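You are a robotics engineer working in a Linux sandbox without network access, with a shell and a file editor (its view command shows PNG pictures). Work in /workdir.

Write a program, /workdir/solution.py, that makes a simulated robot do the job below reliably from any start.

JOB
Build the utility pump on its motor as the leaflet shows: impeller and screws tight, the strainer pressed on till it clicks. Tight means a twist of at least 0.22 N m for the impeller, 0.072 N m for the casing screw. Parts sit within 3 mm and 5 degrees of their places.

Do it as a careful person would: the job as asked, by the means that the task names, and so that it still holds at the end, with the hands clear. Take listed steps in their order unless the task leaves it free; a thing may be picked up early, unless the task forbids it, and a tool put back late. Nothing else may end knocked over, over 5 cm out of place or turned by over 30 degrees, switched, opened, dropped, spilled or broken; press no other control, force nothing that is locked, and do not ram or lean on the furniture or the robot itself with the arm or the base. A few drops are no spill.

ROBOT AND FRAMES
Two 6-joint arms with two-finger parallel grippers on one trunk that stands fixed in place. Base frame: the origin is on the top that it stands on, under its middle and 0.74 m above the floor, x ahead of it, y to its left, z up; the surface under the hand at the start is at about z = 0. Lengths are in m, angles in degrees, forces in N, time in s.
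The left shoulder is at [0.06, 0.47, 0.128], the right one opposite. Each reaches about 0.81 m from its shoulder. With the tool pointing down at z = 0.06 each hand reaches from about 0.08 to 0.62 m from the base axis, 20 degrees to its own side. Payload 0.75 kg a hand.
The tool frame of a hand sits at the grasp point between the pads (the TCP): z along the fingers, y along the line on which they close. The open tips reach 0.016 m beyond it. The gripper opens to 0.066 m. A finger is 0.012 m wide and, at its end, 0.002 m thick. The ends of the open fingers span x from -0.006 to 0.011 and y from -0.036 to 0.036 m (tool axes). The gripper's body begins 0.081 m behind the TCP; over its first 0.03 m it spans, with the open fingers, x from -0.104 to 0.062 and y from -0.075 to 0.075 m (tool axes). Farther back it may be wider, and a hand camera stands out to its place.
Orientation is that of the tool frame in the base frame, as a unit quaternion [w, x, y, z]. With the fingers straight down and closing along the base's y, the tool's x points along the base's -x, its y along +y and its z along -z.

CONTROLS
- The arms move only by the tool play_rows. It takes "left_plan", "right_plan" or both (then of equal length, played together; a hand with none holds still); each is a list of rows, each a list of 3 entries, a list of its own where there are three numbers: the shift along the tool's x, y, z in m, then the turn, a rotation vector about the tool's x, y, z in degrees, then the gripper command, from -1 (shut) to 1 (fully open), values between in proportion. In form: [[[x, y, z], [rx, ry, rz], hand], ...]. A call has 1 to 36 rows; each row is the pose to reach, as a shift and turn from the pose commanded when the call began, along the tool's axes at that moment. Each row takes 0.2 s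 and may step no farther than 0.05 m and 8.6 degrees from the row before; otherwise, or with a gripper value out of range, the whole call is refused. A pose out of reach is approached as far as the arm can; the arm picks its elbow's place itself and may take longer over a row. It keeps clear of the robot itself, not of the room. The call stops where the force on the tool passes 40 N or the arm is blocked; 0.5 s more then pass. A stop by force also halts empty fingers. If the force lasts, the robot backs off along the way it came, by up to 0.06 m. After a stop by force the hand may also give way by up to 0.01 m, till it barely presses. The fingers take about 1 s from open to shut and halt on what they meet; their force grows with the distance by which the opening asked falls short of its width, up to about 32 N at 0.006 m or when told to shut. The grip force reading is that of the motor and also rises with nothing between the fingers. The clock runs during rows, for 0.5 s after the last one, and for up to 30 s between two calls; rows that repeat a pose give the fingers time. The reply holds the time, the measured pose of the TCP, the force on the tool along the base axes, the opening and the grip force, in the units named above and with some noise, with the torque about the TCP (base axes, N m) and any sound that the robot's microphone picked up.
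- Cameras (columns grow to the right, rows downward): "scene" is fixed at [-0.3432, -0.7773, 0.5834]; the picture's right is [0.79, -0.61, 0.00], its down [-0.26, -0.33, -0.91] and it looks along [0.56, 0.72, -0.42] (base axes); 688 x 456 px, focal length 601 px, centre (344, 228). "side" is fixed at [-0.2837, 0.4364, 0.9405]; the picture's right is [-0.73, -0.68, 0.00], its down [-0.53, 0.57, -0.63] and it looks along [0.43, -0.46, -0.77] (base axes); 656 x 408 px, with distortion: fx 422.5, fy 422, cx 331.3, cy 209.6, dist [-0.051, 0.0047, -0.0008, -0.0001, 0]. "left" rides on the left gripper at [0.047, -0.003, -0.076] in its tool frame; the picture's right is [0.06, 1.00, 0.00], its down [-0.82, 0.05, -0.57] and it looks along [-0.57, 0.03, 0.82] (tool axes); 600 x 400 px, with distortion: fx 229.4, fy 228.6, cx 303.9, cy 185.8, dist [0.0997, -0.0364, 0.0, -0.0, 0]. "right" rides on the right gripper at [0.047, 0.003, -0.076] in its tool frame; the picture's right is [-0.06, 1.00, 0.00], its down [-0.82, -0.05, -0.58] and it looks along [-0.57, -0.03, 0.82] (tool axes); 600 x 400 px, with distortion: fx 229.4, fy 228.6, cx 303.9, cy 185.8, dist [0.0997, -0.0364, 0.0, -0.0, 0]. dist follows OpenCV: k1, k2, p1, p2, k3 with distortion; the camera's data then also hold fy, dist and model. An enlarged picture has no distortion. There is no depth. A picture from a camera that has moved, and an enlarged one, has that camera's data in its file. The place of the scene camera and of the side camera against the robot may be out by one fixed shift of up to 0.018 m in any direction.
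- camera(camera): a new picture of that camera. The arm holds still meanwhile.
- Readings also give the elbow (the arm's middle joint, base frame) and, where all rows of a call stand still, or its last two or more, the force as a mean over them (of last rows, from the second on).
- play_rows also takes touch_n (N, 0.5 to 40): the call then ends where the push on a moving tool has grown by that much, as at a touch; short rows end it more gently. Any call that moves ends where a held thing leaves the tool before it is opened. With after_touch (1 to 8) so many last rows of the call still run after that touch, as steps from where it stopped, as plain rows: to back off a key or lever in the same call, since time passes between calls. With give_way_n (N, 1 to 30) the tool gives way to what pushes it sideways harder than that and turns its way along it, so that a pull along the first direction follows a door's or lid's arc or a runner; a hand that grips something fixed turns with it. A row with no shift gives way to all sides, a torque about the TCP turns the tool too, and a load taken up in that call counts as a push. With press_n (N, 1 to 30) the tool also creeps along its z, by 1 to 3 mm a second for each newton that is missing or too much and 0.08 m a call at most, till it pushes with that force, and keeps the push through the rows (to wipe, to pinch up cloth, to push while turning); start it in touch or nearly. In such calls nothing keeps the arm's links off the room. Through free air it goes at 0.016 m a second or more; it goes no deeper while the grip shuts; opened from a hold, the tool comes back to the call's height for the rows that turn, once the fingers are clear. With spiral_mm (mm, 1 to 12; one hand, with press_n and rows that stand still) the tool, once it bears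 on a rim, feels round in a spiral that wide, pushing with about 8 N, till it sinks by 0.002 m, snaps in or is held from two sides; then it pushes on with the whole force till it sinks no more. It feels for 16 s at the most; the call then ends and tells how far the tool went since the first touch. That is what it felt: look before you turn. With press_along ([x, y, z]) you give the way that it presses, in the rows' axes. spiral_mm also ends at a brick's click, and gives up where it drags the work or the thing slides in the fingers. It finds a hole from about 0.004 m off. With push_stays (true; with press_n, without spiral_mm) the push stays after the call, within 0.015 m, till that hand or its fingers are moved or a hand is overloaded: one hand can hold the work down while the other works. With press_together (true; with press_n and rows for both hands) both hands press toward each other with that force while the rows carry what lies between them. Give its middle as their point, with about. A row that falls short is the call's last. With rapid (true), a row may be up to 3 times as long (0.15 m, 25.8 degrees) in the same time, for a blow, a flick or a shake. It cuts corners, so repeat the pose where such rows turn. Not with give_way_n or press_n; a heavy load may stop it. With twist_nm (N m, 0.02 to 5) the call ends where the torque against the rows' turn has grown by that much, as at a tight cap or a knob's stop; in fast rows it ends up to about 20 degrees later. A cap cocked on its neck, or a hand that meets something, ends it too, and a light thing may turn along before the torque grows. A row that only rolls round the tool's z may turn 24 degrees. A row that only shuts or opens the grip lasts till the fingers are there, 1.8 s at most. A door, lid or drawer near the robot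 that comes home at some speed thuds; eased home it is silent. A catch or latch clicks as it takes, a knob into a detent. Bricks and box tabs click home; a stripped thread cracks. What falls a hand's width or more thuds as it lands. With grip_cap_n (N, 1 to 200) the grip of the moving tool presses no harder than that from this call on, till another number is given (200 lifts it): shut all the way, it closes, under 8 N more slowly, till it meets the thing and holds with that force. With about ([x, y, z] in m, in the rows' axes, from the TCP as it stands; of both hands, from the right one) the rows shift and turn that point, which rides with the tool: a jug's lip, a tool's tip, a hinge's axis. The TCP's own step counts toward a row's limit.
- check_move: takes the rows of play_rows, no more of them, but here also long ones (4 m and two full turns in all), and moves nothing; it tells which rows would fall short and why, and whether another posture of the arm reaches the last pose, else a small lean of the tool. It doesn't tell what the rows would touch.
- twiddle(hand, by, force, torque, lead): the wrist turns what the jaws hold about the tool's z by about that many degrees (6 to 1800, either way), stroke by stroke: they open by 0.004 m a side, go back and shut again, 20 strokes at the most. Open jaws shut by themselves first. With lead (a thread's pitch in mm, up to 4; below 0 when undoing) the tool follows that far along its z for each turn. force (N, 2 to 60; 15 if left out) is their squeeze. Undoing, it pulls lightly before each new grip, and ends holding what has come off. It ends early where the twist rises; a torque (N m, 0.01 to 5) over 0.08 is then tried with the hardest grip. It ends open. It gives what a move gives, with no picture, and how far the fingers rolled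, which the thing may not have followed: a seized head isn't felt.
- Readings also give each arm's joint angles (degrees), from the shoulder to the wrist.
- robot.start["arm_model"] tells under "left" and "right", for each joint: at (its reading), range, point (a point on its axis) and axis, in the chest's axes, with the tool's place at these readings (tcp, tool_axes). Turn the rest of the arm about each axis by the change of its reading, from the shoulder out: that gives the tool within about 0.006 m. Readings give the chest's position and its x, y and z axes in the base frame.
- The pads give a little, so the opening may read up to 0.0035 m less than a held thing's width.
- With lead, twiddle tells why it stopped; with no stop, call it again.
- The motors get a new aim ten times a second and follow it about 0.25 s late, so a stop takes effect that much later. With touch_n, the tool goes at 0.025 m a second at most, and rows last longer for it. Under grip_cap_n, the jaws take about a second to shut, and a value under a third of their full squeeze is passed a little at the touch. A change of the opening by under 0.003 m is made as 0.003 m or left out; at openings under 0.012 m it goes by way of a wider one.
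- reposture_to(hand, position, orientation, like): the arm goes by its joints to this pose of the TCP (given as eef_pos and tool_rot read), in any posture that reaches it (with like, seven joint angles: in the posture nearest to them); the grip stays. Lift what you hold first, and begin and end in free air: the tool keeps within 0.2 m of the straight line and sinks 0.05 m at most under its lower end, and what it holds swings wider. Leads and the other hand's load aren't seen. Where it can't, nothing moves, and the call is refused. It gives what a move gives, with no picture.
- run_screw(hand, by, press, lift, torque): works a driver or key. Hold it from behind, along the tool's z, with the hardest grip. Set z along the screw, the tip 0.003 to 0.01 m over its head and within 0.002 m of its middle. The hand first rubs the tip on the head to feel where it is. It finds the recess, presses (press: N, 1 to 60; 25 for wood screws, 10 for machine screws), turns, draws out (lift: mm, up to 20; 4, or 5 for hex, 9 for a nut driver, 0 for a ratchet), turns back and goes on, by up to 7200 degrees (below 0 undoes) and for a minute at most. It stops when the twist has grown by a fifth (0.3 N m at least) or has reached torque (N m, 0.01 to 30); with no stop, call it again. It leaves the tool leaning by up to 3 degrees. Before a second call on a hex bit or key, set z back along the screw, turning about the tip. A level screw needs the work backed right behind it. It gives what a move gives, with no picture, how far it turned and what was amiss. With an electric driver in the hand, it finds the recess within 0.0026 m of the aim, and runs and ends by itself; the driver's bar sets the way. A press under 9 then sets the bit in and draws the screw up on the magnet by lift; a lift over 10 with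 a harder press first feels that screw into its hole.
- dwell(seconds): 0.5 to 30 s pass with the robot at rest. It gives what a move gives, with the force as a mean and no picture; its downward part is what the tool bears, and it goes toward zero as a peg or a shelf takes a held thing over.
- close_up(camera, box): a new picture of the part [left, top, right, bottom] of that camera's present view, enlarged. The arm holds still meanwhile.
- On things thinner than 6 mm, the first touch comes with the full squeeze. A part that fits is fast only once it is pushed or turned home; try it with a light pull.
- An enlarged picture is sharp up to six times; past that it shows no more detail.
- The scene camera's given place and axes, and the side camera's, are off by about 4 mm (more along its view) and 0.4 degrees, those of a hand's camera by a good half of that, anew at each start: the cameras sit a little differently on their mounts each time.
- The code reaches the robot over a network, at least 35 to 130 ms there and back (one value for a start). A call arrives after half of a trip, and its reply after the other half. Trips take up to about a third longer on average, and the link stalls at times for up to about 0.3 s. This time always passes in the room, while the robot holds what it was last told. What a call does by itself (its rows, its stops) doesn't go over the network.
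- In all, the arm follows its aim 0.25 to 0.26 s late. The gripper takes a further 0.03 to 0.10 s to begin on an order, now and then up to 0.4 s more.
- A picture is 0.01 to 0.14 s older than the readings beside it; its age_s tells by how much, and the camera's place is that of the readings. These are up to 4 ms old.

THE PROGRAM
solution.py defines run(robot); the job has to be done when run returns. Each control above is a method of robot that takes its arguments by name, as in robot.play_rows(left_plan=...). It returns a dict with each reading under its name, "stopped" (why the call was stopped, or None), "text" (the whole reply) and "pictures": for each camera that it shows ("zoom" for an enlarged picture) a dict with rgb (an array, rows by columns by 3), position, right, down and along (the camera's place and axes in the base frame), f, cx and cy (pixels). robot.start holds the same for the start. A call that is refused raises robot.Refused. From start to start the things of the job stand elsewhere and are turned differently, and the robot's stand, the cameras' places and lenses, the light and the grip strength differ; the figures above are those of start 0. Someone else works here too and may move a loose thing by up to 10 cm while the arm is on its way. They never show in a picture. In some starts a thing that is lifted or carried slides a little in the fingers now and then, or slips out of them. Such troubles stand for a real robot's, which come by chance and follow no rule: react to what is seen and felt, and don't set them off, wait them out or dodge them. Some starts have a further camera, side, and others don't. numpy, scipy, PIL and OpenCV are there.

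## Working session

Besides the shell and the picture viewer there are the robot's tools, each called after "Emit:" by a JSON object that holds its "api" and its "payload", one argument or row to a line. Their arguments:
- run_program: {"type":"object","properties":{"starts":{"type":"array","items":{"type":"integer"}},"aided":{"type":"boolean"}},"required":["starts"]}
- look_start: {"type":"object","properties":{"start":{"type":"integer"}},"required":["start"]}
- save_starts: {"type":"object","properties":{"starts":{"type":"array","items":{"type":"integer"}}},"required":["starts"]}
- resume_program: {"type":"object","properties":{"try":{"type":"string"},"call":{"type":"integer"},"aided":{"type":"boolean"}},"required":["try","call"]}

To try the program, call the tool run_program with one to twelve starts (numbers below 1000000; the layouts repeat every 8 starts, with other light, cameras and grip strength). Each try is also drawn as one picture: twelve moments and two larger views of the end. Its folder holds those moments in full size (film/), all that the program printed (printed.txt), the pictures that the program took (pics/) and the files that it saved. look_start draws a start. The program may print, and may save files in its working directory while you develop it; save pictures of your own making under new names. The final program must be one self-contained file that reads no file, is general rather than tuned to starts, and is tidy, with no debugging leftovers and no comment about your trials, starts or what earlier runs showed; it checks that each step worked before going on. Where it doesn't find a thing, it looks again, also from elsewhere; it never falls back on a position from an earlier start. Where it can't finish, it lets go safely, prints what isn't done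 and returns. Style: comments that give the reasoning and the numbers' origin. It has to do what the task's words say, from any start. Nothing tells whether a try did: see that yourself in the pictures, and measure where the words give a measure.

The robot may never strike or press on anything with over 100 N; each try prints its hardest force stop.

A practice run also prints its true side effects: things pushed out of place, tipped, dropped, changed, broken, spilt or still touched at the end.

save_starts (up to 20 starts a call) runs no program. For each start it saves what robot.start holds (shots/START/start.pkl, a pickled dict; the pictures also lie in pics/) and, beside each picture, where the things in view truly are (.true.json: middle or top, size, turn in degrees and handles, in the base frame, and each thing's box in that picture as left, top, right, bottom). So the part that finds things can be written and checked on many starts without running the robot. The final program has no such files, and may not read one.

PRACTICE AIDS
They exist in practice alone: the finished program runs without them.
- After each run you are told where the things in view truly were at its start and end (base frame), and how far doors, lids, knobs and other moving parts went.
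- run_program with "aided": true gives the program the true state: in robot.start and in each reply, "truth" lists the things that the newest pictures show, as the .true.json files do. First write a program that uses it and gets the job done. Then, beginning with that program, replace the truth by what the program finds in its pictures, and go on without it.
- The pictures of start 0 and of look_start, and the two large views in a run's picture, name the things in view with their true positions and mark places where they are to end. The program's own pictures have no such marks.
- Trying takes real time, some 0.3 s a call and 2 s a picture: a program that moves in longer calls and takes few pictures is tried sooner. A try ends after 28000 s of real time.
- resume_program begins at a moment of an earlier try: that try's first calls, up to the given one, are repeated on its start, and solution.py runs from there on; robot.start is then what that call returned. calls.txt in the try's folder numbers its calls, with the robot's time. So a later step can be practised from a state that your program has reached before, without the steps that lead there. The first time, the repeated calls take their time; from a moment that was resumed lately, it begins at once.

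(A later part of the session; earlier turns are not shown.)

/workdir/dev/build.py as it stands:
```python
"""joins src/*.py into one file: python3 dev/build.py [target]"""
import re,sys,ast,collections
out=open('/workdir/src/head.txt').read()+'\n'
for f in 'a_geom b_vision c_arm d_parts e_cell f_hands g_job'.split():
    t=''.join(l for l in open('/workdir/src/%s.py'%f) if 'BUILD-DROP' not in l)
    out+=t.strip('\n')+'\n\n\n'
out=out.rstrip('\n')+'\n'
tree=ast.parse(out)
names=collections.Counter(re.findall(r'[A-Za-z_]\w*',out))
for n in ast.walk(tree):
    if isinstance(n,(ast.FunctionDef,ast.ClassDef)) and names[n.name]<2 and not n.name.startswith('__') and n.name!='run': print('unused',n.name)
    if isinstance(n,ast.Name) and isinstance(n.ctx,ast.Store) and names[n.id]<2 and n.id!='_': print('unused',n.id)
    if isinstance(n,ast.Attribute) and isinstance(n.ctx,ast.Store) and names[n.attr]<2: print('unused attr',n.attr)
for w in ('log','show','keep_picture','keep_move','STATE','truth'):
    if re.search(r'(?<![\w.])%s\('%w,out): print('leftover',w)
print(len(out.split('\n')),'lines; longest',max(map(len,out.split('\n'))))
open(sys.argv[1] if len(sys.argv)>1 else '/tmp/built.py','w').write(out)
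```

```bash
cd /workdir; cat src/g_job.py
```

```text
from f_hands import *  # BUILD-DROP


# ---------------------------------------------------------------------------------------
# The job, in the leaflet's order
# ---------------------------------------------------------------------------------------

# Where each part's foot belongs, above the motor's flange: measured on the built pump.
FOOT = {SEAT: 0.0, SEAL: 10 * MM, IMPELLER: 22 * MM, GASKET: 0.0, CASING: 3.6 * MM, STRAINER: 40.3 * MM}
EAR_HEIGHT = 39.2 * MM  # the tops of the casing's ears
SEATED = 40.1 * MM  # a screw head's underside, once it bears on its ear
SCREW_PITCH = 0.8 * MM
# Twist beyond the wrist's own friction. That is known to 0.03 N m only, so these are two
# thirds more than the job asks.
IMPELLER_TWIST, SCREW_TWIST = 0.36, 0.12


def driver_pose(arm, point, lean, tip=UP * 87 * MM):
    """The hand at the start of a stroke, with the driver's tip (in the tool's frame) at a point."""
    result = hand_pose((0, 0, 0), arm.outward(point), lean) @ turn_z(-140)
    result[:3, 3] = point - result[:3, :3] @ tip
    return result


def least_lean(arm, screw):
    """How far the driver has to lean for an arm to bring it over a screw."""
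    above = carry(screw, UP * (SCREW.height + 18 * MM))
    return next((lean for lean in range(30) if arm.room(driver_pose(arm, above, lean)) > 4), 30)


class Job(Hands):
    def __init__(self, robot):
        super().__init__(robot)
        self.retry = 0  # how often the present step has failed
        self.calibrated = set()
        self.brought = set()  # parts that have been over the motor, and may be lying on it
        self.loose = {IMPELLER, STRAINER}  # parts that may look home without being fast
        self.screws = {}  # by ear: the pose of the screw in it
        self.ears = {}  # by ear: the pose of its top
        self.stand_home = None  # where the driver's stand belongs, while it is elsewhere
        self.farthest = None  # the screw that it has been moved for

    # ----- steps that several parts share

    def home(self, part):
        return self.motor @ shift(z=FOOT[part])

    def handiest(self):
        return self.nearest_first(self.motor)[0]

    def on_motor(self, arm, part):
        """How high a part is above its place on the motor, at its highest point, and the
        bearing of that point. None if it doesn't show there, or has to be put on anew."""
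        if apart(arm.tool, self.motor) > 0.02 or part.radius > 0.04:
            self.look_at(arm, self.home(part)[:3, 3], 0.2)
        self.read_motor(arm)
        home = self.home(part)
        picture = arm.snap(*part.spots(home, 10 * MM))
        guesses = [home @ shift(z=more * MM) @ turn_z(turn) for more in (0, 3, 6, 10, 14) for turn in part.turns]
        on_shaft, screens = part in (SEAT, SEAL, IMPELLER), [(MOTOR_BODY, self.motor)]
        if part is CASING:  # it may also lie askew on the spigot
            seen = fit_turn(picture, part, locate(picture, part.shape, guesses, 25 * MM, ASKEW, screens), ASKEW)
        else:
            seen = locate(picture, part.shape, guesses, 1.5 * MM, leeway(0.7, 3, 0.3 if on_shaft else 3, 4), screens)
        high = (seen.place - home)[2, 3] + part.radius * np.sin(np.radians(tilt(seen.place)))
        if on_shaft:  # where the line of sight to it meets the shaft tells more than its size does
            eye, top = picture.frame[:3, 3], carry(seen.place, UP * part.height)
            sight = top - eye
            high += max(sight[2] * ((home[:2, 3] - top[:2]) @ sight[:2]) / np.sum(sight[:2] ** 2), -4 * MM)
        log("on motor", part.name, "%.2f" % seen.score, gap(home, seen.place)[:3] / MM, np.degrees(gap(home, seen.place)[3:]), "high %.1f" % (high / MM))  # BUILD-DROP
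        fits = seen.score > FAIR and apart(seen.place, home) < (6 if on_shaft else 3) * MM
        if part is CASING and seen.score > FAIR:
            self.places[part] = as_gripped(part, seen.place)
            # Nothing guides its turn, and a degree puts its ears 1 mm beside the motor's.
            fits = fits and angle_between(seen.place[:3, 0] * (1, 1, 0), home[:3, 0]) < 1.2
        return (high, bearing(-seen.place[:3, 2])) if fits else None

    def fetch(self, part, height):
        """Takes a part in such a way that the hand can bring it to a height over its place."""
        arm = self.take(part, shift(z=height) @ self.home(part))
        self.brought.add(part)
        return arm

    def bring(self, arm, heights, turn=0.0):
        """Lines a hand's load up over its place on the motor, and returns that place."""
        part, casing = arm.load.part, self.home(CASING)

        def look(target):
            nonlocal casing
            self.read_load(arm)
            if part is STRAINER:  # by now the casing hides the motor
                seen = locate(arm.snap(*CASING.spots(casing)), CASING.shape, [casing], 5 * MM,
                              leeway(2, 1, 0.5, 1), [(part.shape, arm.tool @ arm.load.held)])
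                casing = seen.place if seen.score > FAIR else casing
                return pose(target[:3, :3], carry(casing, UP * (FOOT[part] - FOOT[CASING])))
            if part is not CASING:
                self.read_motor(arm)
            return pose(target[:3, :3], self.home(part)[:3, 3])

        foot = self.home(part)[:3, 3]
        target = self.home(part) if part is CASING else facing(arm.load.held, foot, arm.outward(foot) + turn)
        return self.line_up(arm, target, heights, look)

    def press_on(self, part, heights, most, least=10):
        """Presses a part on from the last of some heights, which is 4 mm over what it goes onto."""
        arm = self.fetch(part, heights[1])
        for _ in range(4):
            target = self.bring(arm, heights)
            self.press(arm, target @ inverse(arm.load.held), arm.load.held[:3, 3], most, least)
            if arm.clicked:
                self.loose.discard(part)
            if (arm.tool @ arm.load.held - target)[2, 3] < heights[-1] - 6 * MM:
                self.let_go(arm)
                return arm
            arm.rise(15 * MM, 5 * MM)
        raise Trouble(f"the {part.name} keeps coming down on a rim")

    def mount(self, part, put, tolerance, push):
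        """Has a part put on the motor, unless an earlier try has left it there, and then
        pushed or turned on until it is fast and a picture shows it home."""
        arm = self.handiest()
        self.built.pop(part, None)
        if part not in self.brought or self.on_motor(arm, part) is None:
            arm = put()
        for _ in range(4):
            seen = self.on_motor(arm, part)
            if seen is None:
                raise Trouble(f"the {part.name} doesn't show on the motor as it should")
            if seen[0] < tolerance and part not in self.loose:
                self.places.pop(part, None)
                self.built[part] = shift(z=FOOT[part])
                return
            arm = self.handiest()
            push(arm, seen[1])
        raise Trouble(f"the {part.name} stays loose, or {seen[0] / MM:.0f} mm high")

    # ----- the steps

    def get_ready(self):
        for arm in self.arms:
            if arm not in self.calibrated:
                self.read_fingers(arm)
                if MOTOR not in self.places:
                    self.find_motor(arm)
                self.calibrate(arm)
                self.calibrated.add(arm)
        self.search([CASING, GASKET, HOLDER, IMPELLER, STRAINER, DRIVER, SEAT, SEAL])

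    def fit_ring(self, part):
        """The seat slides down the shaft freely; the seal is tight on it and takes 20 N."""
        clear = MOTOR.height - FOOT[part]
        top = self.home(part)[:3, 3] + UP * part.height
        self.mount(part, lambda: self.press_on(part, (clear + 22 * MM, clear + 4 * MM), 30), 2.2 * MM,
                   lambda arm, _: self.push_with_tips(arm, top, arm.outward(top), 12 * MM, 40))

    def start_impeller(self):
        """The impeller only perches on the shaft's end, so it gets a first turn in the hand."""
        clear = MOTOR.height - FOOT[IMPELLER]
        arm = self.fetch(IMPELLER, clear + 4 * MM)
        target = self.bring(arm, (clear + 25 * MM, clear + 4 * MM), 135)
        if np.linalg.norm(arm.load.held[:2, 3]) > 2.5 * MM or tilt(arm.load.held) > 4:
            raise Trouble("the impeller has slid off the wrist's axis")
        arm.sink((arm.tool @ arm.load.held - target)[2, 3] - clear + 4 * MM)  # to the shaft, and 4 N onto it
        arm.roll_to(135, 12, twist_nm=0.1)
        self.let_go(arm)
        return arm

    def twist_up(self, arm, twist, step, steps):
        """Turns on step by step until the wrist's twist reaches a figure, and tells if it did."""
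        for _ in range(steps):
            if not arm.roll_to(arm.rolled + step):
                break
            readings = [arm.twist]
            while len(readings) < 3 and np.mean(readings) > twist - 0.03:  # a reading's noise is 0.02
                arm.hold_still()
                readings.append(arm.twist)
            log("  twist", np.array(readings), "roll %.1f" % arm.rolled)  # BUILD-DROP
            if np.mean(readings) >= twist:
                return True
        return False

    def turn_impeller(self, arm, _):
        """Strokes of 270 degrees, with a grip light enough to slip, then tightening with a hard one."""
        tips = FOOT[IMPELLER] - 2 * MM  # the pads then cover the disc's rim all the way down
        start = hand_pose(self.motor[:3, 3] + UP * (tips + TIPS), arm.outward(self.motor[:3, 3]) + 135)
        self.travel(arm, [shift(z=30 * MM) @ start], OPENING)
        if arm.come_down(start, np.zeros(3), 20 * MM) > 3 * MM:
            raise Trouble("the fingers came down on the impeller")
        arm.relax()
        free, tight = [], False
        for _ in range(12):  # 5.9 mm of thread at a pitch of 1.25 take 7 strokes
            arm.settle(start, np.zeros(3), 8 * MM)
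            arm.shut(15)
            if abs(arm.opening - 2 * IMPELLER.radius) > 4 * MM:
                break
            if arm.roll_to(135, 12, twist_nm=0.1):
                free.append(arm.twist)
            else:
                arm.shut()
                tight = self.twist_up(arm, np.median(free or [0.16]) + IMPELLER_TWIST, 2.5, 14)
            log("stroke", "%.0f" % arm.rolled, np.array(free), (arm.tool - start)[:3, 3] / MM, arm.force)  # BUILD-DROP
            if tight:
                self.loose.discard(IMPELLER)
                break
            arm.roll_to(-135, opening=OPENING)
        arm.open_to(OPENING)
        arm.rise(HOVER)

    def lay_gasket(self):
        """The finger inside the ring has to stay above the spigot, so the ring is let go
        6 mm up, where it sticks."""
        arm = self.fetch(GASKET, 22 * MM)
        target = self.bring(arm, (50 * MM, 22 * MM))
        arm.sink_to(target[2, 3] + 10.5 * MM, (0, 0, TIPS))
        self.let_go(arm, 13 * MM)  # any wider, and the inner finger would meet the impeller
        return arm

    def push_gasket(self, arm, highest):
        """Pushed at one point, the ring would seesaw; so it is pushed at three."""
        for where in highest + np.array([0, 120, -120]):
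            point = self.motor[:3, 3] + polar(47 * MM, where, GASKET.height)
            outward = arm.outward(point)
            self.push_with_tips(arm, point, outward + wrap(where - 90 - outward, 180), 0.0, 25)

    def fit_casing(self):
        top = self.home(CASING)[:3, 3] + UP * CASING.height
        self.mount(CASING, lambda: self.press_on(CASING, (52 * MM, 33 * MM, 10 * MM), 25, 15), 2.5 * MM,
                   lambda arm, _: self.push_with_tips(arm, top, arm.outward(top), 30 * MM, 25))

    def see_screw(self, arm, ear, spread, picture=None):
        """Measures the place of the screw in an ear anew, and tells whether it shows."""
        screw = self.screws[ear]
        picture = picture or arm.snap((carry(screw, UP * SHANK), 0.032))
        screens = [(EAR_TOP, self.ears[ear])] + ([(arm.load.part.shape, arm.tool @ arm.load.held)] if arm.load else [])
        seen = locate(picture, SCREW.shape, [screw], 3 * MM, spread, screens)
        log("screw", ear, "%.2f" % seen.score, (seen.place - self.ears[ear])[:2, 3] / MM, "head %.2f" % ((seen.place[2, 3] + SHANK - MOTOR.rests) / MM))  # BUILD-DROP
        if seen.score > FAIR:
            self.screws[ear] = upright(seen.place)
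        return seen.score > FAIR

    def insert_screw(self, ear):
        """The screw is held until it stands in the flange's thread. Loose in its narrow
        ear, it may jam and spring out, or knock the casing off its spigot."""
        if self.retry >= 3 and not self.loaded_arm():  # the trouble may lie with the casing
            self.fit_casing()
        top = self.motor @ shift(*EARS[ear] * MM, EAR_HEIGHT)
        arm = self.loaded_arm() or self.take(SCREW, shift(z=20 * MM) @ top)
        heading = arm.outward(top[:3, 3]) + (0, 25, -25)[self.retry % 3]  # for another view and posture
        self.ears[ear] = self.lower_into(arm, EAR_TOP, top, np.zeros(3), EAR_HEIGHT + 2 * MM, heading)
        self.let_go(arm)
        self.screws[ear] = shift(z=-EAR_HEIGHT) @ self.ears[ear]
        if not self.see_screw(arm, ear, leeway(0.7, 2, 0.3)):
            raise Trouble("a screw doesn't show in its ear")

    def run_screw_down(self, ear):
        """The fingers are quicker than the driver and can't slip off, but are too weak to
        tighten. They stop short of the seat, as one seated screw would cock the casing."""
        arm, pads = self.handiest(), np.array([3 * MM, 0, TIPS])

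        def tips():
            head = carry(self.screws[ear], UP * (SHANK - 1 * MM))
            return np.r_[head[:2], max(head[2], MOTOR.rests + EAR_HEIGHT + 1.8 * MM)]

        def hand(height):
            return grip_pose(tips() + UP * height, arm.outward(tips()) + 100, 0, pads)

        self.travel(arm, [hand(30 * MM)], 20 * MM)
        arm.land(hand(14 * MM), pads, 1.5 * MM)
        if not self.see_screw(arm, ear, leeway(1.5, 0.3, 0.3)):
            raise Trouble("a screw doesn't show in its ear")
        arm.come_down(hand(0), pads, 8 * MM)
        arm.relax()
        for _ in range(13):
            if self.screws[ear][2, 3] + SHANK < MOTOR.rests + SEATED + 1.1 * MM:
                break
            arm.settle(hand(0), pads, 6 * MM)
            arm.shut()
            if arm.opening < 6 * MM:
                arm.open_to(20 * MM)
                raise Trouble("the fingers missed a screw's head")
            free = arm.roll_to(100, twist_nm=0.1)
            arm.roll_to(-100, opening=15 * MM)
            arm.hold_still()
            self.screws[ear] = shift(z=-SCREW_PITCH * 200 / 360) @ self.screws[ear]
            self.see_screw(arm, ear, leeway(0.1, 1, 0.1))
            if not free:
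                break
        arm.open_to(20 * MM)
        arm.rise(30 * MM)

    def see_driver(self):
        """Looks at the driver in its stand, and returns the stand's place."""
        arm = self.nearest_first(self.find(DRIVER))[0]
        self.look_at(arm, carry(self.places[DRIVER], UP * DRIVER.height / 2), 0.22)
        if not self.look_again(arm, DRIVER, 8 * MM):
            raise Trouble("the screwdriver doesn't show in its stand")
        self.see_stand(arm, self.places[DRIVER])
        return self.places[STAND]

    def move_stand(self, spot):
        """Carries the stand, with the driver in it, to a spot on the bench, without turning it."""
        def there(place):
            return shift(*spot[:2] - place[:2, 3]) @ place

        if apart(self.see_driver(), shift(*spot)) > 0.02:
            arm = self.take(STAND, there(self.places[STAND]))
            self.set_down(arm, there(arm.load.origin))
            if apart(self.see_driver(), shift(*spot)) > 0.02:
                raise Trouble("the screwdriver's stand isn't where it was set down")

    def hand_driver_over(self):
        """Leaning by more than 12 degrees, the bit slips in the cross. If the arm on the
        driver's side would have to, it brings the driver to where the other arm can take it."""
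        arm = self.nearest_first(self.find(DRIVER) if self.stand_home is None else self.stand_home)[0]
        other = next(each for each in self.arms if each is not arm)
        farthest = max(self.screws.values(), key=partial(least_lean, arm))
        if least_lean(arm, farthest) <= 12 or least_lean(other, farthest) > 0:
            return
        if self.stand_home is None:
            self.stand_home = self.see_driver()

        def ease(spot):
            """Both arms have to lift their load there, and to keep off the mast and the pump."""
            heading = arm.outward(spot) + wrap(bearing(self.stand_home[:3, 0]) - arm.outward(spot), 90)
            grasp = grip_pose(spot + UP * GRIPS[STAND].tips, heading)
            return min(arm.room(shift(z=0.05) @ grasp), other.room(hand_pose(spot + UP * 0.15, other.outward(spot))),
                       (np.linalg.norm(spot) - 0.14) / 0.002, self.clearance(arm, [grasp], OPENING, (STAND, DRIVER)) / MM - 3)

        # Beside the jig, as the leaflet stands behind it.
        spots = [np.array([x, y, 0]) for x in np.arange(0, 0.35, 0.01) for y in np.arange(-0.15, 0.15, 0.005)]
        spots = [spot for spot in spots if carry(inverse(self.motor), spot)[0] < 0.105
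                 and self.room_at(STAND.foot + spot, (STAND, DRIVER)) > 6 * MM]
        spot = max(spots, key=ease, default=None)
        log("spot", spot, ease(spot))  # BUILD-DROP
        if spot is not None and ease(spot) > 3:
            self.farthest = farthest
            self.move_stand(spot)

    def tighten_screw(self, ear):
        """Strokes of 275 degrees, of which up to 90 go by before the bit drops into the cross.
        For the far ears the driver has to lean, which the cross allows under a firm push."""
        arm = self.loaded_arm() or self.take(DRIVER, self.farthest)

        def recess():
            return carry(self.screws[ear], UP * SCREW.height)

        def hand(height, lean, tip=None):
            return driver_pose(arm, recess() + UP * height, lean, arm.load.held[:3, 3] if tip is None else tip)

        def in_recess():
            miss = carry(arm.tool, tip) - recess()
            log("bit at", miss / MM, arm.force, "roll %.0f" % arm.rolled)  # BUILD-DROP
            return np.linalg.norm(miss[:2]) < 2.5 * MM and -9 * MM < miss[2] < -2.5 * MM

        lean = least_lean(arm, self.screws[ear])
        self.travel(arm, [hand(18 * MM, lean)])
        log("tighten", ear, "lean", lean)  # BUILD-DROP
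        for _ in range(8):
            arm.roll_to(-140)
            arm.hold_still()
            picture = arm.snap(*DRIVER.spots(arm.tool @ arm.load.held), (recess(), 25 * MM))
            self.read_load(arm, picture)
            log_screws()  # BUILD-DROP
            tip = arm.load.held[:3, 3]
            if tip[2] < 79 * MM or tilt(arm.load.held) > 7:  # higher up, the pads' taper squeezes it out
                raise Trouble("the screwdriver has shifted in the fingers")
            self.see_screw(arm, ear, leeway(1.5, 0.3, 0.3), picture)
            arm.land(hand(3 * MM, lean), tip, 0.7 * MM)
            arm.sink(carry(arm.tool, tip)[2] - recess()[2] + 4.5 * MM, 2.6 * MM)
            arm.glide(arm.aim + arm.strain(arm.joints, 11 * arm.tool[:3, 2], tip), 2)
            tight = False
            if in_recess():
                # With the wrist's axis on the screw, the driver swings into line by itself.
                arm.play([arm.aim + arm.joints_for(hand(0, lean, UP * tip[2])) - arm.joints_for(hand(0, lean))])
                # A faster turn would run on after the stop, and force the bit out of the cross.
                arm.roll_to(135, 4, twist_nm=SCREW_TWIST)
                tight = "torque" in str(arm.reply["stopped"]) and in_recess()
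                log("rolled %.0f" % arm.rolled, tight, repr(arm.reply["stopped"]))  # BUILD-DROP
            arm.rise(recess()[2] + 13 * MM - carry(arm.tool, tip)[2], 6 * MM)
            if arm.adrift:
                arm.anchor()
            if tight:
                return
        raise Trouble("a screw doesn't get tight")

    def return_driver(self):
        if self.loaded_arm():
            self.put_back(self.loaded_arm())
        if self.farthest is None:
            self.see_driver()
        else:
            self.move_stand(self.stand_home[:3, 3])

    def push_strainer(self, arm, _):
        """It drops on to 1 mm above its place, so only the click tells that it is fast. Of the
        arm's strain two thirds arrive, and the click may take 25 N."""
        top = self.home(STRAINER)[:3, 3] + UP * STRAINER.height
        self.push_with_tips(arm, top, arm.outward(top), 20 * MM, 45, 45)
        if arm.clicked:
            self.loose.discard(STRAINER)

    # ----- the whole

    def steps(self):
        ears = list(enumerate(("first", "second", "third")))
        return ([("find the motor and the parts", self.get_ready),
                 ("fit the seal seat", partial(self.fit_ring, SEAT)),
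                 ("fit the shaft seal", partial(self.fit_ring, SEAL)),
                 ("screw the impeller on", partial(self.mount, IMPELLER, self.start_impeller, 2.5 * MM, self.turn_impeller)),
                 ("fit the gasket", partial(self.mount, GASKET, self.lay_gasket, 3 * MM, self.push_gasket)),
                 ("fit the casing", self.fit_casing)]
                + [(f"put the {nth} screw in", partial(self.insert_screw, ear)) for ear, nth in ears]
                + [(f"run the {nth} screw down", partial(self.run_screw_down, ear)) for ear, nth in ears]
                + [("bring the screwdriver within reach", self.hand_driver_over)]
                # Twice round, as each screw may ease those before it.
                + [(f"{verb} the {nth} screw", partial(self.tighten_screw, ear))
                   for verb in ("tighten", "check") for ear, nth in ears]
                + [("put the screwdriver back", self.return_driver),
                   ("press the strainer on", partial(self.mount, STRAINER, partial(
                       self.press_on, STRAINER, (36 * MM, 17.5 * MM), 10), 2.5 * MM, self.push_strainer))])

    def back_off(self, keep=None):
        """Frees the hands after trouble. A load goes back to its place, to be taken anew."""
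        for arm in self.arms:
            if arm.tool[2, 3] < 0.25:
                arm.open_to(arm.opening + 6 * MM)
                arm.rise(HOVER, 6 * MM)
            if self.carrying(arm) and arm.load.part is not keep:
                self.put_back(arm)

    def attempt(self, name, step):
        for retry in range(6):
            self.retry, self.grasp = retry, None
            try:
                if retry:  # a screw is no easier to get into its holder than into its ear
                    self.back_off(SCREW if retry % 3 else None)
                step()
                return True
            except Trouble as trouble:
                print(f"Trying to {name}: {trouble}.")
                log("TROUBLE", name, trouble)  # BUILD-DROP
                self.spoilt += [self.grasp] if self.grasp else []
        return False

    def withdraw(self):
        """Leaves the hands empty and clear of everything, whatever has gone before."""
        if self.loaded_arm() and not self.attempt("put down what is held", self.back_off):
            self.attempt("lay it on the bench", self.lay_down)
        for arm in self.arms:
            self.attempt(f"park the {arm.name} arm", partial(self.park, arm))


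def run(robot):
    job = Job(robot)
    left = job.steps()
    while left and job.attempt(*left[0]):
        left.pop(0)
    job.withdraw()
    print("Not done: " + ", ".join(name for name, _ in left) + "." if left else "The pump is built.")
```

Emit:
{"api": "run_program", "payload": {
  "starts": [100,101,102,103,104,105,106,107,108,109,110,111]
}}

```text
start 100: the program ran to its end; ended at 1623 s after 1108 calls; force stops 0; side effects: none; picture: runs/073_start100/film.png
truly, at the start (base frame, m): seal seat middle [0.024, 0.257, 0.005], turned -53.0 degrees; shaft seal middle [0.137, 0.185, 0.006], turned -53.0 degrees; casing gasket middle [0.268, 0.395, 0.016], turned -85.0 degrees; volute casing middle [0.294, -0.206, 0.025], turned -81.0 degrees; impeller middle [0.149, 0.254, 0.006], turned -116.0 degrees; casing screw middle [0.038, -0.095, 0.029], turned -108.0 degrees; casing screw middle [0.026, -0.133, 0.029], turned -108.0 degrees; casing screw middle [0.013, -0.171, 0.029], turned -108.0 degrees; inlet strainer middle [0.189, -0.363, 0.012], turned -59.0 degrees; gasket rest middle [0.268, 0.395, 0.007], turned -85.0 degrees; leaflet middle [0.492, 0.158, 0.133], turned -105.0 degrees; stubby screwdriver middle [0.063, -0.309, 0.054], turned 87.0 degrees; driver holder middle [0.065, -0.312, 0.018], turned -83.0 degrees
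truly, at the end (base frame, m): seal seat middle [0.176, 0.03, 0.105], turned -30.0 degrees; casing gasket middle [0.176, 0.031, 0.102], turned -157.0 degrees; volute casing middle [0.185, 0.019, 0.129], turned -90.0 degrees; impeller middle [0.176, 0.03, 0.127], turned 17.0 degrees; casing screw middle [0.236, 0.03, 0.119], turned -3.0 degrees; casing screw middle [0.142, 0.079, 0.119], turned 41.0 degrees; casing screw middle [0.142, -0.019, 0.119], turned 57.0 degrees; inlet strainer middle [0.176, 0.031, 0.152], turned -21.0 degrees; gasket rest middle [0.268, 0.395, 0.007], turned -85.0 degrees; stubby screwdriver middle [0.064, -0.307, 0.054], turned 95.0 degrees; driver holder middle [0.065, -0.312, 0.018], turned -83.0 degrees; leaflet middle [0.492, 0.158, 0.133], turned -105.0 degrees
Trying to fit the seal seat: the seal seat doesn't show on the motor as it should.

start 101: the program ran to its end; ended at 1264 s after 858 calls; force stops 0; side effects: none; picture: runs/073_start101/film.png
truly, at the start (base frame, m): seal seat middle [0.197, -0.154, 0.005], turned 93.0 degrees; shaft seal middle [0.112, -0.061, 0.006], turned 96.0 degrees; casing gasket middle [0.137, -0.291, 0.016], turned 116.0 degrees; volute casing middle [0.016, 0.265, 0.025], turned 106.0 degrees; impeller middle [0.032, -0.11, 0.006], turned 116.0 degrees; casing screw middle [0.271, 0.126, 0.029], turned 121.0 degrees; casing screw middle [0.251, 0.161, 0.029], turned 121.0 degrees; casing screw middle [0.23, 0.195, 0.029], turned 121.0 degrees; inlet strainer middle [0.175, 0.374, 0.012], turned 74.0 degrees; screw holder middle [0.251, 0.161, 0.012], turned 121.0 degrees; gasket rest middle [0.137, -0.291, 0.007], turned 116.0 degrees; stubby screwdriver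 middle [0.245, 0.461, 0.054], turned -95.0 degrees; driver holder middle [0.243, 0.464, 0.018], turned 95.0 degrees
truly, at the end (base frame, m): seal seat middle [0.124, 0.07, 0.105], turned 110.0 degrees; shaft seal middle [0.124, 0.07, 0.116], turned 99.0 degrees; casing gasket middle [0.124, 0.07, 0.102], turned 165.0 degrees; volute casing middle [0.115, 0.081, 0.129], turned 90.0 degrees; impeller middle [0.124, 0.07, 0.127], turned -93.0 degrees; casing screw middle [0.064, 0.07, 0.119], turned -109.0 degrees; casing screw middle [0.158, 0.021, 0.119], turned -82.0 degrees; casing screw middle [0.158, 0.119, 0.119], turned -59.0 degrees; inlet strainer middle [0.124, 0.069, 0.152], turned 39.0 degrees; stubby screwdriver middle [0.245, 0.46, 0.054], turned -93.0 degrees; driver holder middle [0.243, 0.464, 0.018], turned 95.0 degrees; gasket rest middle [0.137, -0.291, 0.007], turned 116.0 degrees; screw holder middle [0.251, 0.161, 0.012], turned 121.0 degrees

start 102: the program ran to its end; ended at 1431 s after 958 calls; force stops 0; side effects: none; picture: runs/073_start102/film.png
truly, at the start (base frame, m): seal seat middle [0.107, 0.208, 0.005], turned -118.0 degrees; shaft seal middle [0.058, 0.297, 0.006], turned -61.0 degrees; casing gasket middle [0.264, 0.391, 0.016], turned -97.0 degrees; volute casing middle [0.233, -0.204, 0.025], turned -71.0 degrees; impeller middle [0.03, 0.162, 0.006], turned -52.0 degrees; casing screw middle [0.093, -0.132, 0.029], turned -113.0 degrees; casing screw middle [0.077, -0.168, 0.029], turned -113.0 degrees; casing screw middle [0.062, -0.205, 0.029], turned -113.0 degrees; inlet strainer middle [0.204, -0.348, 0.012], turned -83.0 degrees; leaflet middle [0.49, -0.071, 0.133], turned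 -79.0 degrees; gasket rest middle [0.264, 0.391, 0.007], turned -97.0 degrees; screw holder middle [0.077, -0.168, 0.012], turned -113.0 degrees; stubby screwdriver middle [0.038, -0.312, 0.054], turned 81.0 degrees
truly, at the end (base frame, m): seal seat middle [0.176, 0.03, 0.105], turned -112.0 degrees; shaft seal middle [0.176, 0.03, 0.116], turned -46.0 degrees; casing gasket middle [0.175, 0.03, 0.102], turned -161.0 degrees; volute casing middle [0.185, 0.019, 0.129], turned -90.0 degrees; impeller middle [0.176, 0.03, 0.127], turned 110.0 degrees; casing screw middle [0.142, -0.019, 0.119], turned 77.0 degrees; casing screw middle [0.142, 0.079, 0.119], turned 57.0 degrees; casing screw middle [0.236, 0.03, 0.119], turned 20.0 degrees; inlet strainer middle [0.176, 0.031, 0.152], turned -44.0 degrees; gasket rest middle [0.264, 0.391, 0.007], turned -97.0 degrees; stubby screwdriver middle [0.038, -0.31, 0.054], turned 102.0 degrees; driver holder middle [0.039, -0.316, 0.018], turned -89.0 degrees; screw holder middle [0.077, -0.168, 0.012], turned -113.0 degrees
Trying to fit the casing: the casing doesn't show on the motor as it should.
Trying to put the first screw in: the right arm can't reach [0.23 0.03 0.21].

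start 103: the program ran to its end; ended at 1478 s after 1098 calls; force stops 0; side effects: none; picture: runs/073_start103/film.png
truly, at the start (base frame, m): seal seat middle [0.036, 0.229, 0.005], turned -107.0 degrees; shaft seal middle [-0.038, 0.166, 0.006], turned -94.0 degrees; casing gasket middle [0.231, 0.377, 0.016], turned -128.0 degrees; volute casing middle [0.281, -0.207, 0.025], turned -89.0 degrees; impeller middle [0.257, 0.225, 0.006], turned -76.0 degrees; casing screw middle [0.017, -0.115, 0.029], turned -76.0 degrees; casing screw middle [0.027, -0.154, 0.029], turned -76.0 degrees; casing screw middle [0.037, -0.193, 0.029], turned -76.0 degrees; inlet strainer middle [0.228, -0.396, 0.012], turned -61.0 degrees; leaflet middle [0.476, 0.14, 0.133], turned -79.0 degrees; gasket rest middle [0.231, 0.377, 0.007], turned -128.0 degrees; stubby screwdriver middle [0.05, -0.284, 0.054], turned 83.0 degrees; driver holder middle [0.052, -0.287, 0.018], turned -87.0 degrees
truly, at the end (base frame, m): shaft seal middle [0.176, 0.03, 0.116], turned -69.0 degrees; casing gasket middle [0.176, 0.03, 0.102], turned -178.0 degrees; volute casing middle [0.185, 0.019, 0.129], turned -90.0 degrees; impeller middle [0.176, 0.03, 0.127], turned 42.0 degrees; casing screw middle [0.236, 0.03, 0.119], turned 33.0 degrees; inlet strainer middle [0.176, 0.031, 0.152], turned -12.0 degrees; gasket rest middle [0.231, 0.377, 0.007], turned -128.0 degrees; stubby screwdriver middle [0.05, -0.282, 0.054], turned 73.0 degrees; driver holder middle [0.052, -0.287, 0.018], turned -87.0 degrees; leaflet middle [0.476, 0.14, 0.133], turned -79.0 degrees; screw holder middle [0.027, -0.154, 0.012], turned -76.0 degrees
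Trying to check the second screw: the screwdriver has shifted in the fingers.
Trying to put the screwdriver back: the hole for the screwdriver doesn't show.
Trying to put the screwdriver back: the hole for the screwdriver doesn't show.
Trying to put the screwdriver back: the hole for the screwdriver doesn't show.
Trying to put the screwdriver back: the hole for the screwdriver doesn't show.

start 104: the program ran to its end; ended at 1534 s after 1032 calls; force stops 0; side effects: none; picture: runs/073_start104/film.png
truly, at the start (base frame, m): seal seat middle [0.115, 0.262, 0.005], turned -110.0 degrees; shaft seal middle [0.004, 0.246, 0.006], turned -70.0 degrees; casing gasket middle [0.201, 0.363, 0.016], turned -90.0 degrees; volute casing middle [0.29, -0.226, 0.025], turned -85.0 degrees; impeller middle [0.11, 0.167, 0.006], turned -81.0 degrees; casing screw middle [0.072, -0.126, 0.029], turned -109.0 degrees; casing screw middle [0.059, -0.163, 0.029], turned -109.0 degrees; casing screw middle [0.046, -0.201, 0.029], turned -109.0 degrees; inlet strainer middle [0.256, -0.388, 0.012], turned -78.0 degrees; leaflet middle [0.408, 0.125, 0.133], turned -85.0 degrees; gasket rest middle [0.201, 0.363, 0.007], turned -90.0 degrees; stubby screwdriver middle [0.038, -0.299, 0.054], turned 97.0 degrees; driver holder middle [0.04, -0.302, 0.018], turned -73.0 degrees
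truly, at the end (base frame, m): shaft seal middle [0.176, 0.03, 0.116], turned -42.0 degrees; casing gasket middle [0.176, 0.03, 0.102], turned -157.0 degrees; volute casing middle [0.185, 0.019, 0.129], turned -89.0 degrees; impeller middle [0.176, 0.03, 0.127], turned 67.0 degrees; casing screw middle [0.236, 0.03, 0.119], turned -11.0 degrees; casing screw middle [0.142, 0.079, 0.119], turned 79.0 degrees; casing screw middle [0.142, -0.019, 0.119], turned 35.0 degrees; inlet strainer middle [0.176, 0.031, 0.152], turned -23.0 degrees; gasket rest middle [0.201, 0.363, 0.007], turned -90.0 degrees; stubby screwdriver middle [0.038, -0.297, 0.054], turned 106.0 degrees; driver holder middle [0.04, -0.302, 0.018], turned -73.0 degrees; leaflet middle [0.408, 0.125, 0.133], turned -85.0 degrees; screw holder middle [0.059, -0.163, 0.012], turned -109.0 degrees

start 105: the program ran to its end; ended at 1459 s after 1130 calls; force stops 0; side effects: none; picture: runs/073_start105/film.png
truly, at the start (base frame, m): seal seat middle [0.008, 0.202, 0.005], turned -55.0 degrees; shaft seal middle [0.176, 0.189, 0.006], turned -99.0 degrees; casing gasket middle [0.249, 0.423, 0.016], turned -83.0 degrees; volute casing middle [0.189, -0.217, 0.025], turned -84.0 degrees; impeller middle [0.261, 0.263, 0.006], turned -94.0 degrees; casing screw middle [0.055, -0.118, 0.029], turned -82.0 degrees; casing screw middle [0.06, -0.158, 0.029], turned -82.0 degrees; casing screw middle [0.066, -0.198, 0.029], turned -82.0 degrees; inlet strainer middle [0.196, -0.399, 0.012], turned -112.0 degrees; gasket rest middle [0.249, 0.423, 0.007], turned -83.0 degrees; stubby screwdriver middle [0.02, -0.31, 0.054], turned 61.0 degrees; driver holder middle [0.02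, -0.313, 0.018], turned -109.0 degrees
truly, at the end (base frame, m): seal seat middle [0.176, 0.03, 0.105], turned -30.0 degrees; casing gasket middle [0.176, 0.03, 0.102], turned -158.0 degrees; volute casing middle [0.184, 0.019, 0.129], turned -90.0 degrees; impeller middle [0.176, 0.03, 0.127], turned 16.0 degrees; casing screw middle [0.236, 0.03, 0.119], turned 71.0 degrees; inlet strainer middle [0.175, 0.03, 0.152], turned -62.0 degrees; gasket rest middle [0.249, 0.423, 0.007], turned -84.0 degrees; stubby screwdriver middle [0.021, -0.308, 0.054], turned 74.0 degrees; driver holder middle [0.02, -0.313, 0.018], turned -109.0 degrees; screw holder middle [0.06, -0.158, 0.012], turned -82.0 degrees
Trying to bring the screwdriver within reach: the screwdriver is nowhere to be seen.
Trying to bring the screwdriver within reach: the screwdriver is nowhere to be seen.

start 106: the program ran to its end; ended at 794 s after 675 calls; force stops 0; side effects: none; picture: runs/073_start106/film.png
truly, at the start (base frame, m): seal seat middle [0.016, 0.224, 0.005], turned -117.0 degrees; shaft seal middle [-0.083, 0.243, 0.006], turned -115.0 degrees; casing gasket middle [0.202, 0.328, 0.016], turned -91.0 degrees; volute casing middle [0.175, -0.173, 0.025], turned -73.0 degrees; impeller middle [0.098, 0.315, 0.006], turned -79.0 degrees; casing screw middle [-0.007, -0.103, 0.029], turned -58.0 degrees; casing screw middle [0.015, -0.137, 0.029], turned -58.0 degrees; casing screw middle [0.036, -0.171, 0.029], turned -58.0 degrees; inlet strainer middle [0.139, -0.339, 0.012], turned -66.0 degrees; gasket rest middle [0.202, 0.328, 0.007], turned -91.0 degrees; leaflet middle [0.393, 0.154, 0.133], turned -90.0 degrees; stubby screwdriver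 middle [0.026, -0.298, 0.054], turned 78.0 degrees; bearing box middle [0.611, -0.42, 0.04], turned -96.0 degrees; driver holder middle [0.027, -0.302, 0.018], turned -93.0 degrees
truly, at the end (base frame, m): seal seat middle [0.126, 0.08, 0.105], turned -97.0 degrees; shaft seal middle [0.126, 0.08, 0.116], turned -73.0 degrees; casing gasket middle [0.125, 0.08, 0.102], turned -163.0 degrees; volute casing middle [0.135, 0.068, 0.129], turned -90.0 degrees; impeller middle [0.126, 0.08, 0.127], turned 60.0 degrees; casing screw middle [-0.008, -0.103, 0.029], turned -47.0 degrees; casing screw middle [0.061, 0.203, 0.003], turned -36.0 degrees; casing screw middle [0.186, 0.08, 0.124], turned -52.0 degrees; inlet strainer middle [0.139, -0.339, 0.012], turned -66.0 degrees; gasket rest middle [0.202, 0.328, 0.007], turned -91.0 degrees; stubby screwdriver middle [0.026, -0.298, 0.054], turned 78.0 degrees; leaflet middle [0.393, 0.154, 0.133], turned -90.0 degrees; driver holder middle [0.027, -0.302, 0.018], turned -93.0 degrees; bearing box middle [0.611, -0.42, 0.04], turned -96.0 degrees
Trying to put the first screw in: the right arm can't reach [0.18 0.08 0.21].
Trying to put the second screw in: a screw doesn't show in its ear.
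Trying to put the second screw in: the fingers came down on the screw.
Trying to put the second screw in: the left arm finds no clear way.
Trying to put the second screw in: the left arm finds no clear way.
Trying to put the second screw in: the left arm finds no clear way.
Trying to put the second screw in: the right arm was stopped on its way.
FAILED step 7

start 107: the program ran to its end; ended at 1322 s after 1007 calls; force stops 0; side effects: none; picture: runs/073_start107/film.png
truly, at the start (base frame, m): seal seat middle [0.017, 0.243, 0.005], turned -60.0 degrees; shaft seal middle [0.064, 0.308, 0.006], turned -68.0 degrees; casing gasket middle [0.202, 0.353, 0.016], turned -91.0 degrees; volute casing middle [0.23, -0.197, 0.025], turned -76.0 degrees; impeller middle [0.028, 0.124, 0.006], turned -103.0 degrees; casing screw middle [0.041, -0.136, 0.029], turned -55.0 degrees; casing screw middle [0.064, -0.169, 0.029], turned -55.0 degrees; casing screw middle [0.087, -0.201, 0.029], turned -55.0 degrees; inlet strainer middle [0.194, -0.35, 0.012], turned -104.0 degrees; gasket rest middle [0.202, 0.353, 0.007], turned -91.0 degrees; stubby screwdriver middle [0.064, -0.308, 0.054], turned 52.0 degrees; leaflet middle [0.449, -0.073, 0.133], turned -93.0 degrees; driver holder middle [0.064, -0.312, 0.018], turned -118.0 degrees
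truly, at the end (base frame, m): seal seat middle [0.176, 0.03, 0.105], turned -44.0 degrees; shaft seal middle [0.176, 0.03, 0.116], turned -55.0 degrees; casing gasket middle [0.176, 0.029, 0.102], turned -158.0 degrees; volute casing middle [0.184, 0.018, 0.129], turned -91.0 degrees; impeller middle [0.176, 0.03, 0.127], turned 39.0 degrees; casing screw middle [0.142, -0.019, 0.119], turned 104.0 degrees; casing screw middle [0.142, 0.079, 0.119], turned 97.0 degrees; casing screw middle [0.236, 0.03, 0.119], turned 93.0 degrees; inlet strainer middle [0.175, 0.03, 0.152], turned -67.0 degrees; gasket rest middle [0.202, 0.352, 0.007], turned -91.0 degrees; stubby screwdriver middle [0.065, -0.307, 0.054], turned 63.0 degrees; driver holder middle [0.064, -0.312, 0.018], turned -118.0 degrees; screw holder middle [0.064, -0.169, 0.012], turned -55.0 degrees; leaflet middle [0.449, -0.073, 0.133], turned -93.0 degrees

start 108: the program ran to its end; ended at 1412 s after 988 calls; force stops 0; side effects: none; picture: runs/073_start108/film.png
truly, at the start (base frame, m): seal seat middle [0.024, 0.257, 0.005], turned -53.0 degrees; shaft seal middle [0.137, 0.185, 0.006], turned -53.0 degrees; casing gasket middle [0.268, 0.395, 0.016], turned -85.0 degrees; volute casing middle [0.294, -0.206, 0.025], turned -81.0 degrees; impeller middle [0.149, 0.254, 0.006], turned -116.0 degrees; casing screw middle [0.038, -0.095, 0.029], turned -108.0 degrees; casing screw middle [0.026, -0.133, 0.029], turned -108.0 degrees; casing screw middle [0.013, -0.171, 0.029], turned -108.0 degrees; inlet strainer middle [0.189, -0.363, 0.012], turned -59.0 degrees; gasket rest middle [0.268, 0.395, 0.007], turned -85.0 degrees; leaflet middle [0.492, 0.158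, 0.133], turned -105.0 degrees; stubby screwdriver middle [0.063, -0.309, 0.054], turned 87.0 degrees; driver holder middle [0.065, -0.312, 0.018], turned -83.0 degrees
truly, at the end (base frame, m): seal seat middle [0.176, 0.03, 0.105], turned -30.0 degrees; shaft seal middle [0.176, 0.03, 0.116], turned -55.0 degrees; casing gasket middle [0.175, 0.03, 0.102], turned -158.0 degrees; volute casing middle [0.185, 0.019, 0.129], turned -89.0 degrees; impeller middle [0.176, 0.03, 0.127], turned 18.0 degrees; casing screw middle [0.142, -0.019, 0.119], turned 66.0 degrees; casing screw middle [0.236, 0.03, 0.119], turned 6.0 degrees; inlet strainer middle [0.176, 0.03, 0.152], turned -21.0 degrees; gasket rest middle [0.268, 0.396, 0.007], turned -85.0 degrees; stubby screwdriver middle [0.065, -0.307, 0.054], turned 122.0 degrees; driver holder middle [0.065, -0.312, 0.018], turned -83.0 degrees; leaflet middle [0.492, 0.158, 0.133], turned -105.0 degrees

start 109: the program ran to its end; ended at 1224 s after 880 calls; force stops 0; side effects: none; picture: runs/073_start109/film.png
truly, at the start (base frame, m): seal seat middle [0.197, -0.154, 0.005], turned 93.0 degrees; shaft seal middle [0.112, -0.061, 0.006], turned 96.0 degrees; casing gasket middle [0.137, -0.291, 0.016], turned 116.0 degrees; volute casing middle [0.016, 0.265, 0.025], turned 106.0 degrees; impeller middle [0.032, -0.11, 0.006], turned 116.0 degrees; casing screw middle [0.271, 0.126, 0.029], turned 121.0 degrees; casing screw middle [0.251, 0.161, 0.029], turned 121.0 degrees; casing screw middle [0.23, 0.195, 0.029], turned 121.0 degrees; inlet strainer middle [0.175, 0.374, 0.012], turned 74.0 degrees; screw holder middle [0.251, 0.161, 0.012], turned 121.0 degrees; gasket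 rest middle [0.137, -0.291, 0.007], turned 116.0 degrees; stubby screwdriver middle [0.245, 0.461, 0.054], turned -95.0 degrees; driver holder middle [0.243, 0.464, 0.018], turned 95.0 degrees
truly, at the end (base frame, m): seal seat middle [0.124, 0.07, 0.105], turned 111.0 degrees; shaft seal middle [0.124, 0.07, 0.116], turned 100.0 degrees; casing gasket middle [0.124, 0.069, 0.102], turned 166.0 degrees; volute casing middle [0.115, 0.081, 0.129], turned 90.0 degrees; impeller middle [0.124, 0.07, 0.127], turned -92.0 degrees; casing screw middle [0.064, 0.07, 0.119], turned -141.0 degrees; casing screw middle [0.158, 0.021, 0.119], turned -119.0 degrees; casing screw middle [0.158, 0.119, 0.119], turned -90.0 degrees; inlet strainer middle [0.124, 0.069, 0.152], turned 35.0 degrees; stubby screwdriver middle [0.244, 0.459, 0.054], turned -80.0 degrees; driver holder middle [0.243, 0.464, 0.018], turned 95.0 degrees; gasket rest middle [0.137, -0.291, 0.007], turned 116.0 degrees; screw holder middle [0.251, 0.161, 0.012], turned 121.0 degrees

start 110: the program ran to its end; ended at 1383 s after 1000 calls; force stops 0; side effects: none; picture: runs/073_start110/film.png
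truly, at the start (base frame, m): seal seat middle [0.107, 0.207, 0.005], turned -118.0 degrees; shaft seal middle [0.058, 0.297, 0.006], turned -61.0 degrees; casing gasket middle [0.265, 0.391, 0.016], turned -97.0 degrees; volute casing middle [0.233, -0.204, 0.025], turned -71.0 degrees; impeller middle [0.03, 0.162, 0.006], turned -52.0 degrees; casing screw middle [0.093, -0.132, 0.029], turned -113.0 degrees; casing screw middle [0.077, -0.168, 0.029], turned -113.0 degrees; casing screw middle [0.062, -0.205, 0.029], turned -113.0 degrees; inlet strainer middle [0.204, -0.348, 0.012], turned -83.0 degrees; gasket rest middle [0.265, 0.391, 0.007], turned -97.0 degrees; stubby screwdriver middle [0.037, -0.312, 0.054], turned 81.0 degrees; driver holder middle [0.039, -0.315, 0.018], turned -89.0 degrees
truly, at the end (base frame, m): seal seat middle [0.176, 0.03, 0.105], turned -112.0 degrees; shaft seal middle [0.176, 0.03, 0.116], turned -15.0 degrees; casing gasket middle [0.175, 0.029, 0.102], turned -159.0 degrees; volute casing middle [0.185, 0.018, 0.129], turned -90.0 degrees; impeller middle [0.176, 0.03, 0.127], turned 112.0 degrees; casing screw middle [0.236, 0.03, 0.119], turned 33.0 degrees; inlet strainer middle [0.176, 0.03, 0.152], turned -46.0 degrees; gasket rest middle [0.265, 0.391, 0.007], turned -97.0 degrees; stubby screwdriver middle [0.038, -0.31, 0.054], turned 93.0 degrees; driver holder middle [0.039, -0.315, 0.018], turned -89.0 degrees; screw holder middle [0.077, -0.168, 0.012], turned -113.0 degrees
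Trying to fit the shaft seal: the shaft seal keeps coming down on a rim.

start 111: the program ran to its end; ended at 1430 s after 1070 calls; force stops 0; side effects: none; picture: runs/073_start111/film.png
truly, at the start (base frame, m): seal seat middle [0.036, 0.229, 0.005], turned -107.0 degrees; shaft seal middle [-0.038, 0.166, 0.006], turned -94.0 degrees; casing gasket middle [0.231, 0.377, 0.016], turned -128.0 degrees; volute casing middle [0.281, -0.207, 0.025], turned -89.0 degrees; impeller middle [0.257, 0.225, 0.006], turned -76.0 degrees; casing screw middle [0.017, -0.115, 0.029], turned -76.0 degrees; casing screw middle [0.027, -0.154, 0.029], turned -76.0 degrees; casing screw middle [0.037, -0.193, 0.029], turned -76.0 degrees; inlet strainer middle [0.228, -0.396, 0.012], turned -61.0 degrees; leaflet middle [0.476, 0.14, 0.133], turned -79.0 degrees; gasket rest middle [0.231, 0.377, 0.007], turned -128.0 degrees; stubby screwdriver middle [0.05, -0.284, 0.054], turned 83.0 degrees; driver holder middle [0.052, -0.287, 0.018], turned -87.0 degrees
truly, at the end (base frame, m): shaft seal middle [0.176, 0.03, 0.116], turned -61.0 degrees; casing gasket middle [0.175, 0.031, 0.102], turned -174.0 degrees; volute casing middle [0.184, 0.019, 0.129], turned -89.0 degrees; impeller middle [0.176, 0.03, 0.127], turned 36.0 degrees; casing screw middle [0.236, 0.03, 0.119], turned -3.0 degrees; inlet strainer middle [0.176, 0.03, 0.152], turned -10.0 degrees; gasket rest middle [0.231, 0.377, 0.007], turned -128.0 degrees; stubby screwdriver middle [0.051, -0.282, 0.054], turned 82.0 degrees; driver holder middle [0.052, -0.287, 0.018], turned -87.0 degrees; leaflet middle [0.476, 0.14, 0.133], turned -79.0 degrees; screw holder middle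 [0.027, -0.154, 0.012], turned -76.0 degrees
Trying to run the third screw down: the fingers missed a screw's head.
```

```bash
cd /workdir; grep -n -e TROUBLE -e "=== STEP" runs/073_start106/log.txt | cut -c1-150 | tail -14; python3 dev/build.py /tmp/built_073.py
```

```text
140:[133 125s] === STEP 1 fit the seal seat cpu 26
186:[176 184s] === STEP 2 fit the shaft seal cpu 31
218:[206 221s] === STEP 3 screw the impeller on cpu 35
256:[260 339s] === STEP 4 fit the gasket cpu 41
310:[325 424s] === STEP 5 fit the casing cpu 45
358:[359 469s] === STEP 6 put the first screw in cpu 51
377:[379 496s] TROUBLE put the first screw in the right arm can't reach [0.18 0.08 0.21]
405:[403 526s] === STEP 7 put the second screw in cpu 59
445:[441 577s] TROUBLE put the second screw in a screw doesn't show in its ear
485:[489 623s] TROUBLE put the second screw in the fingers came down on the screw
513:[522 662s] TROUBLE put the second screw in the left arm finds no clear way
561:[567 689s] TROUBLE put the second screw in the left arm finds no clear way
582:[589 698s] TROUBLE put the second screw in the left arm finds no clear way
634:[636 744s] TROUBLE put the second screw in the right arm was stopped on its way
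2192 lines; longest 132
```

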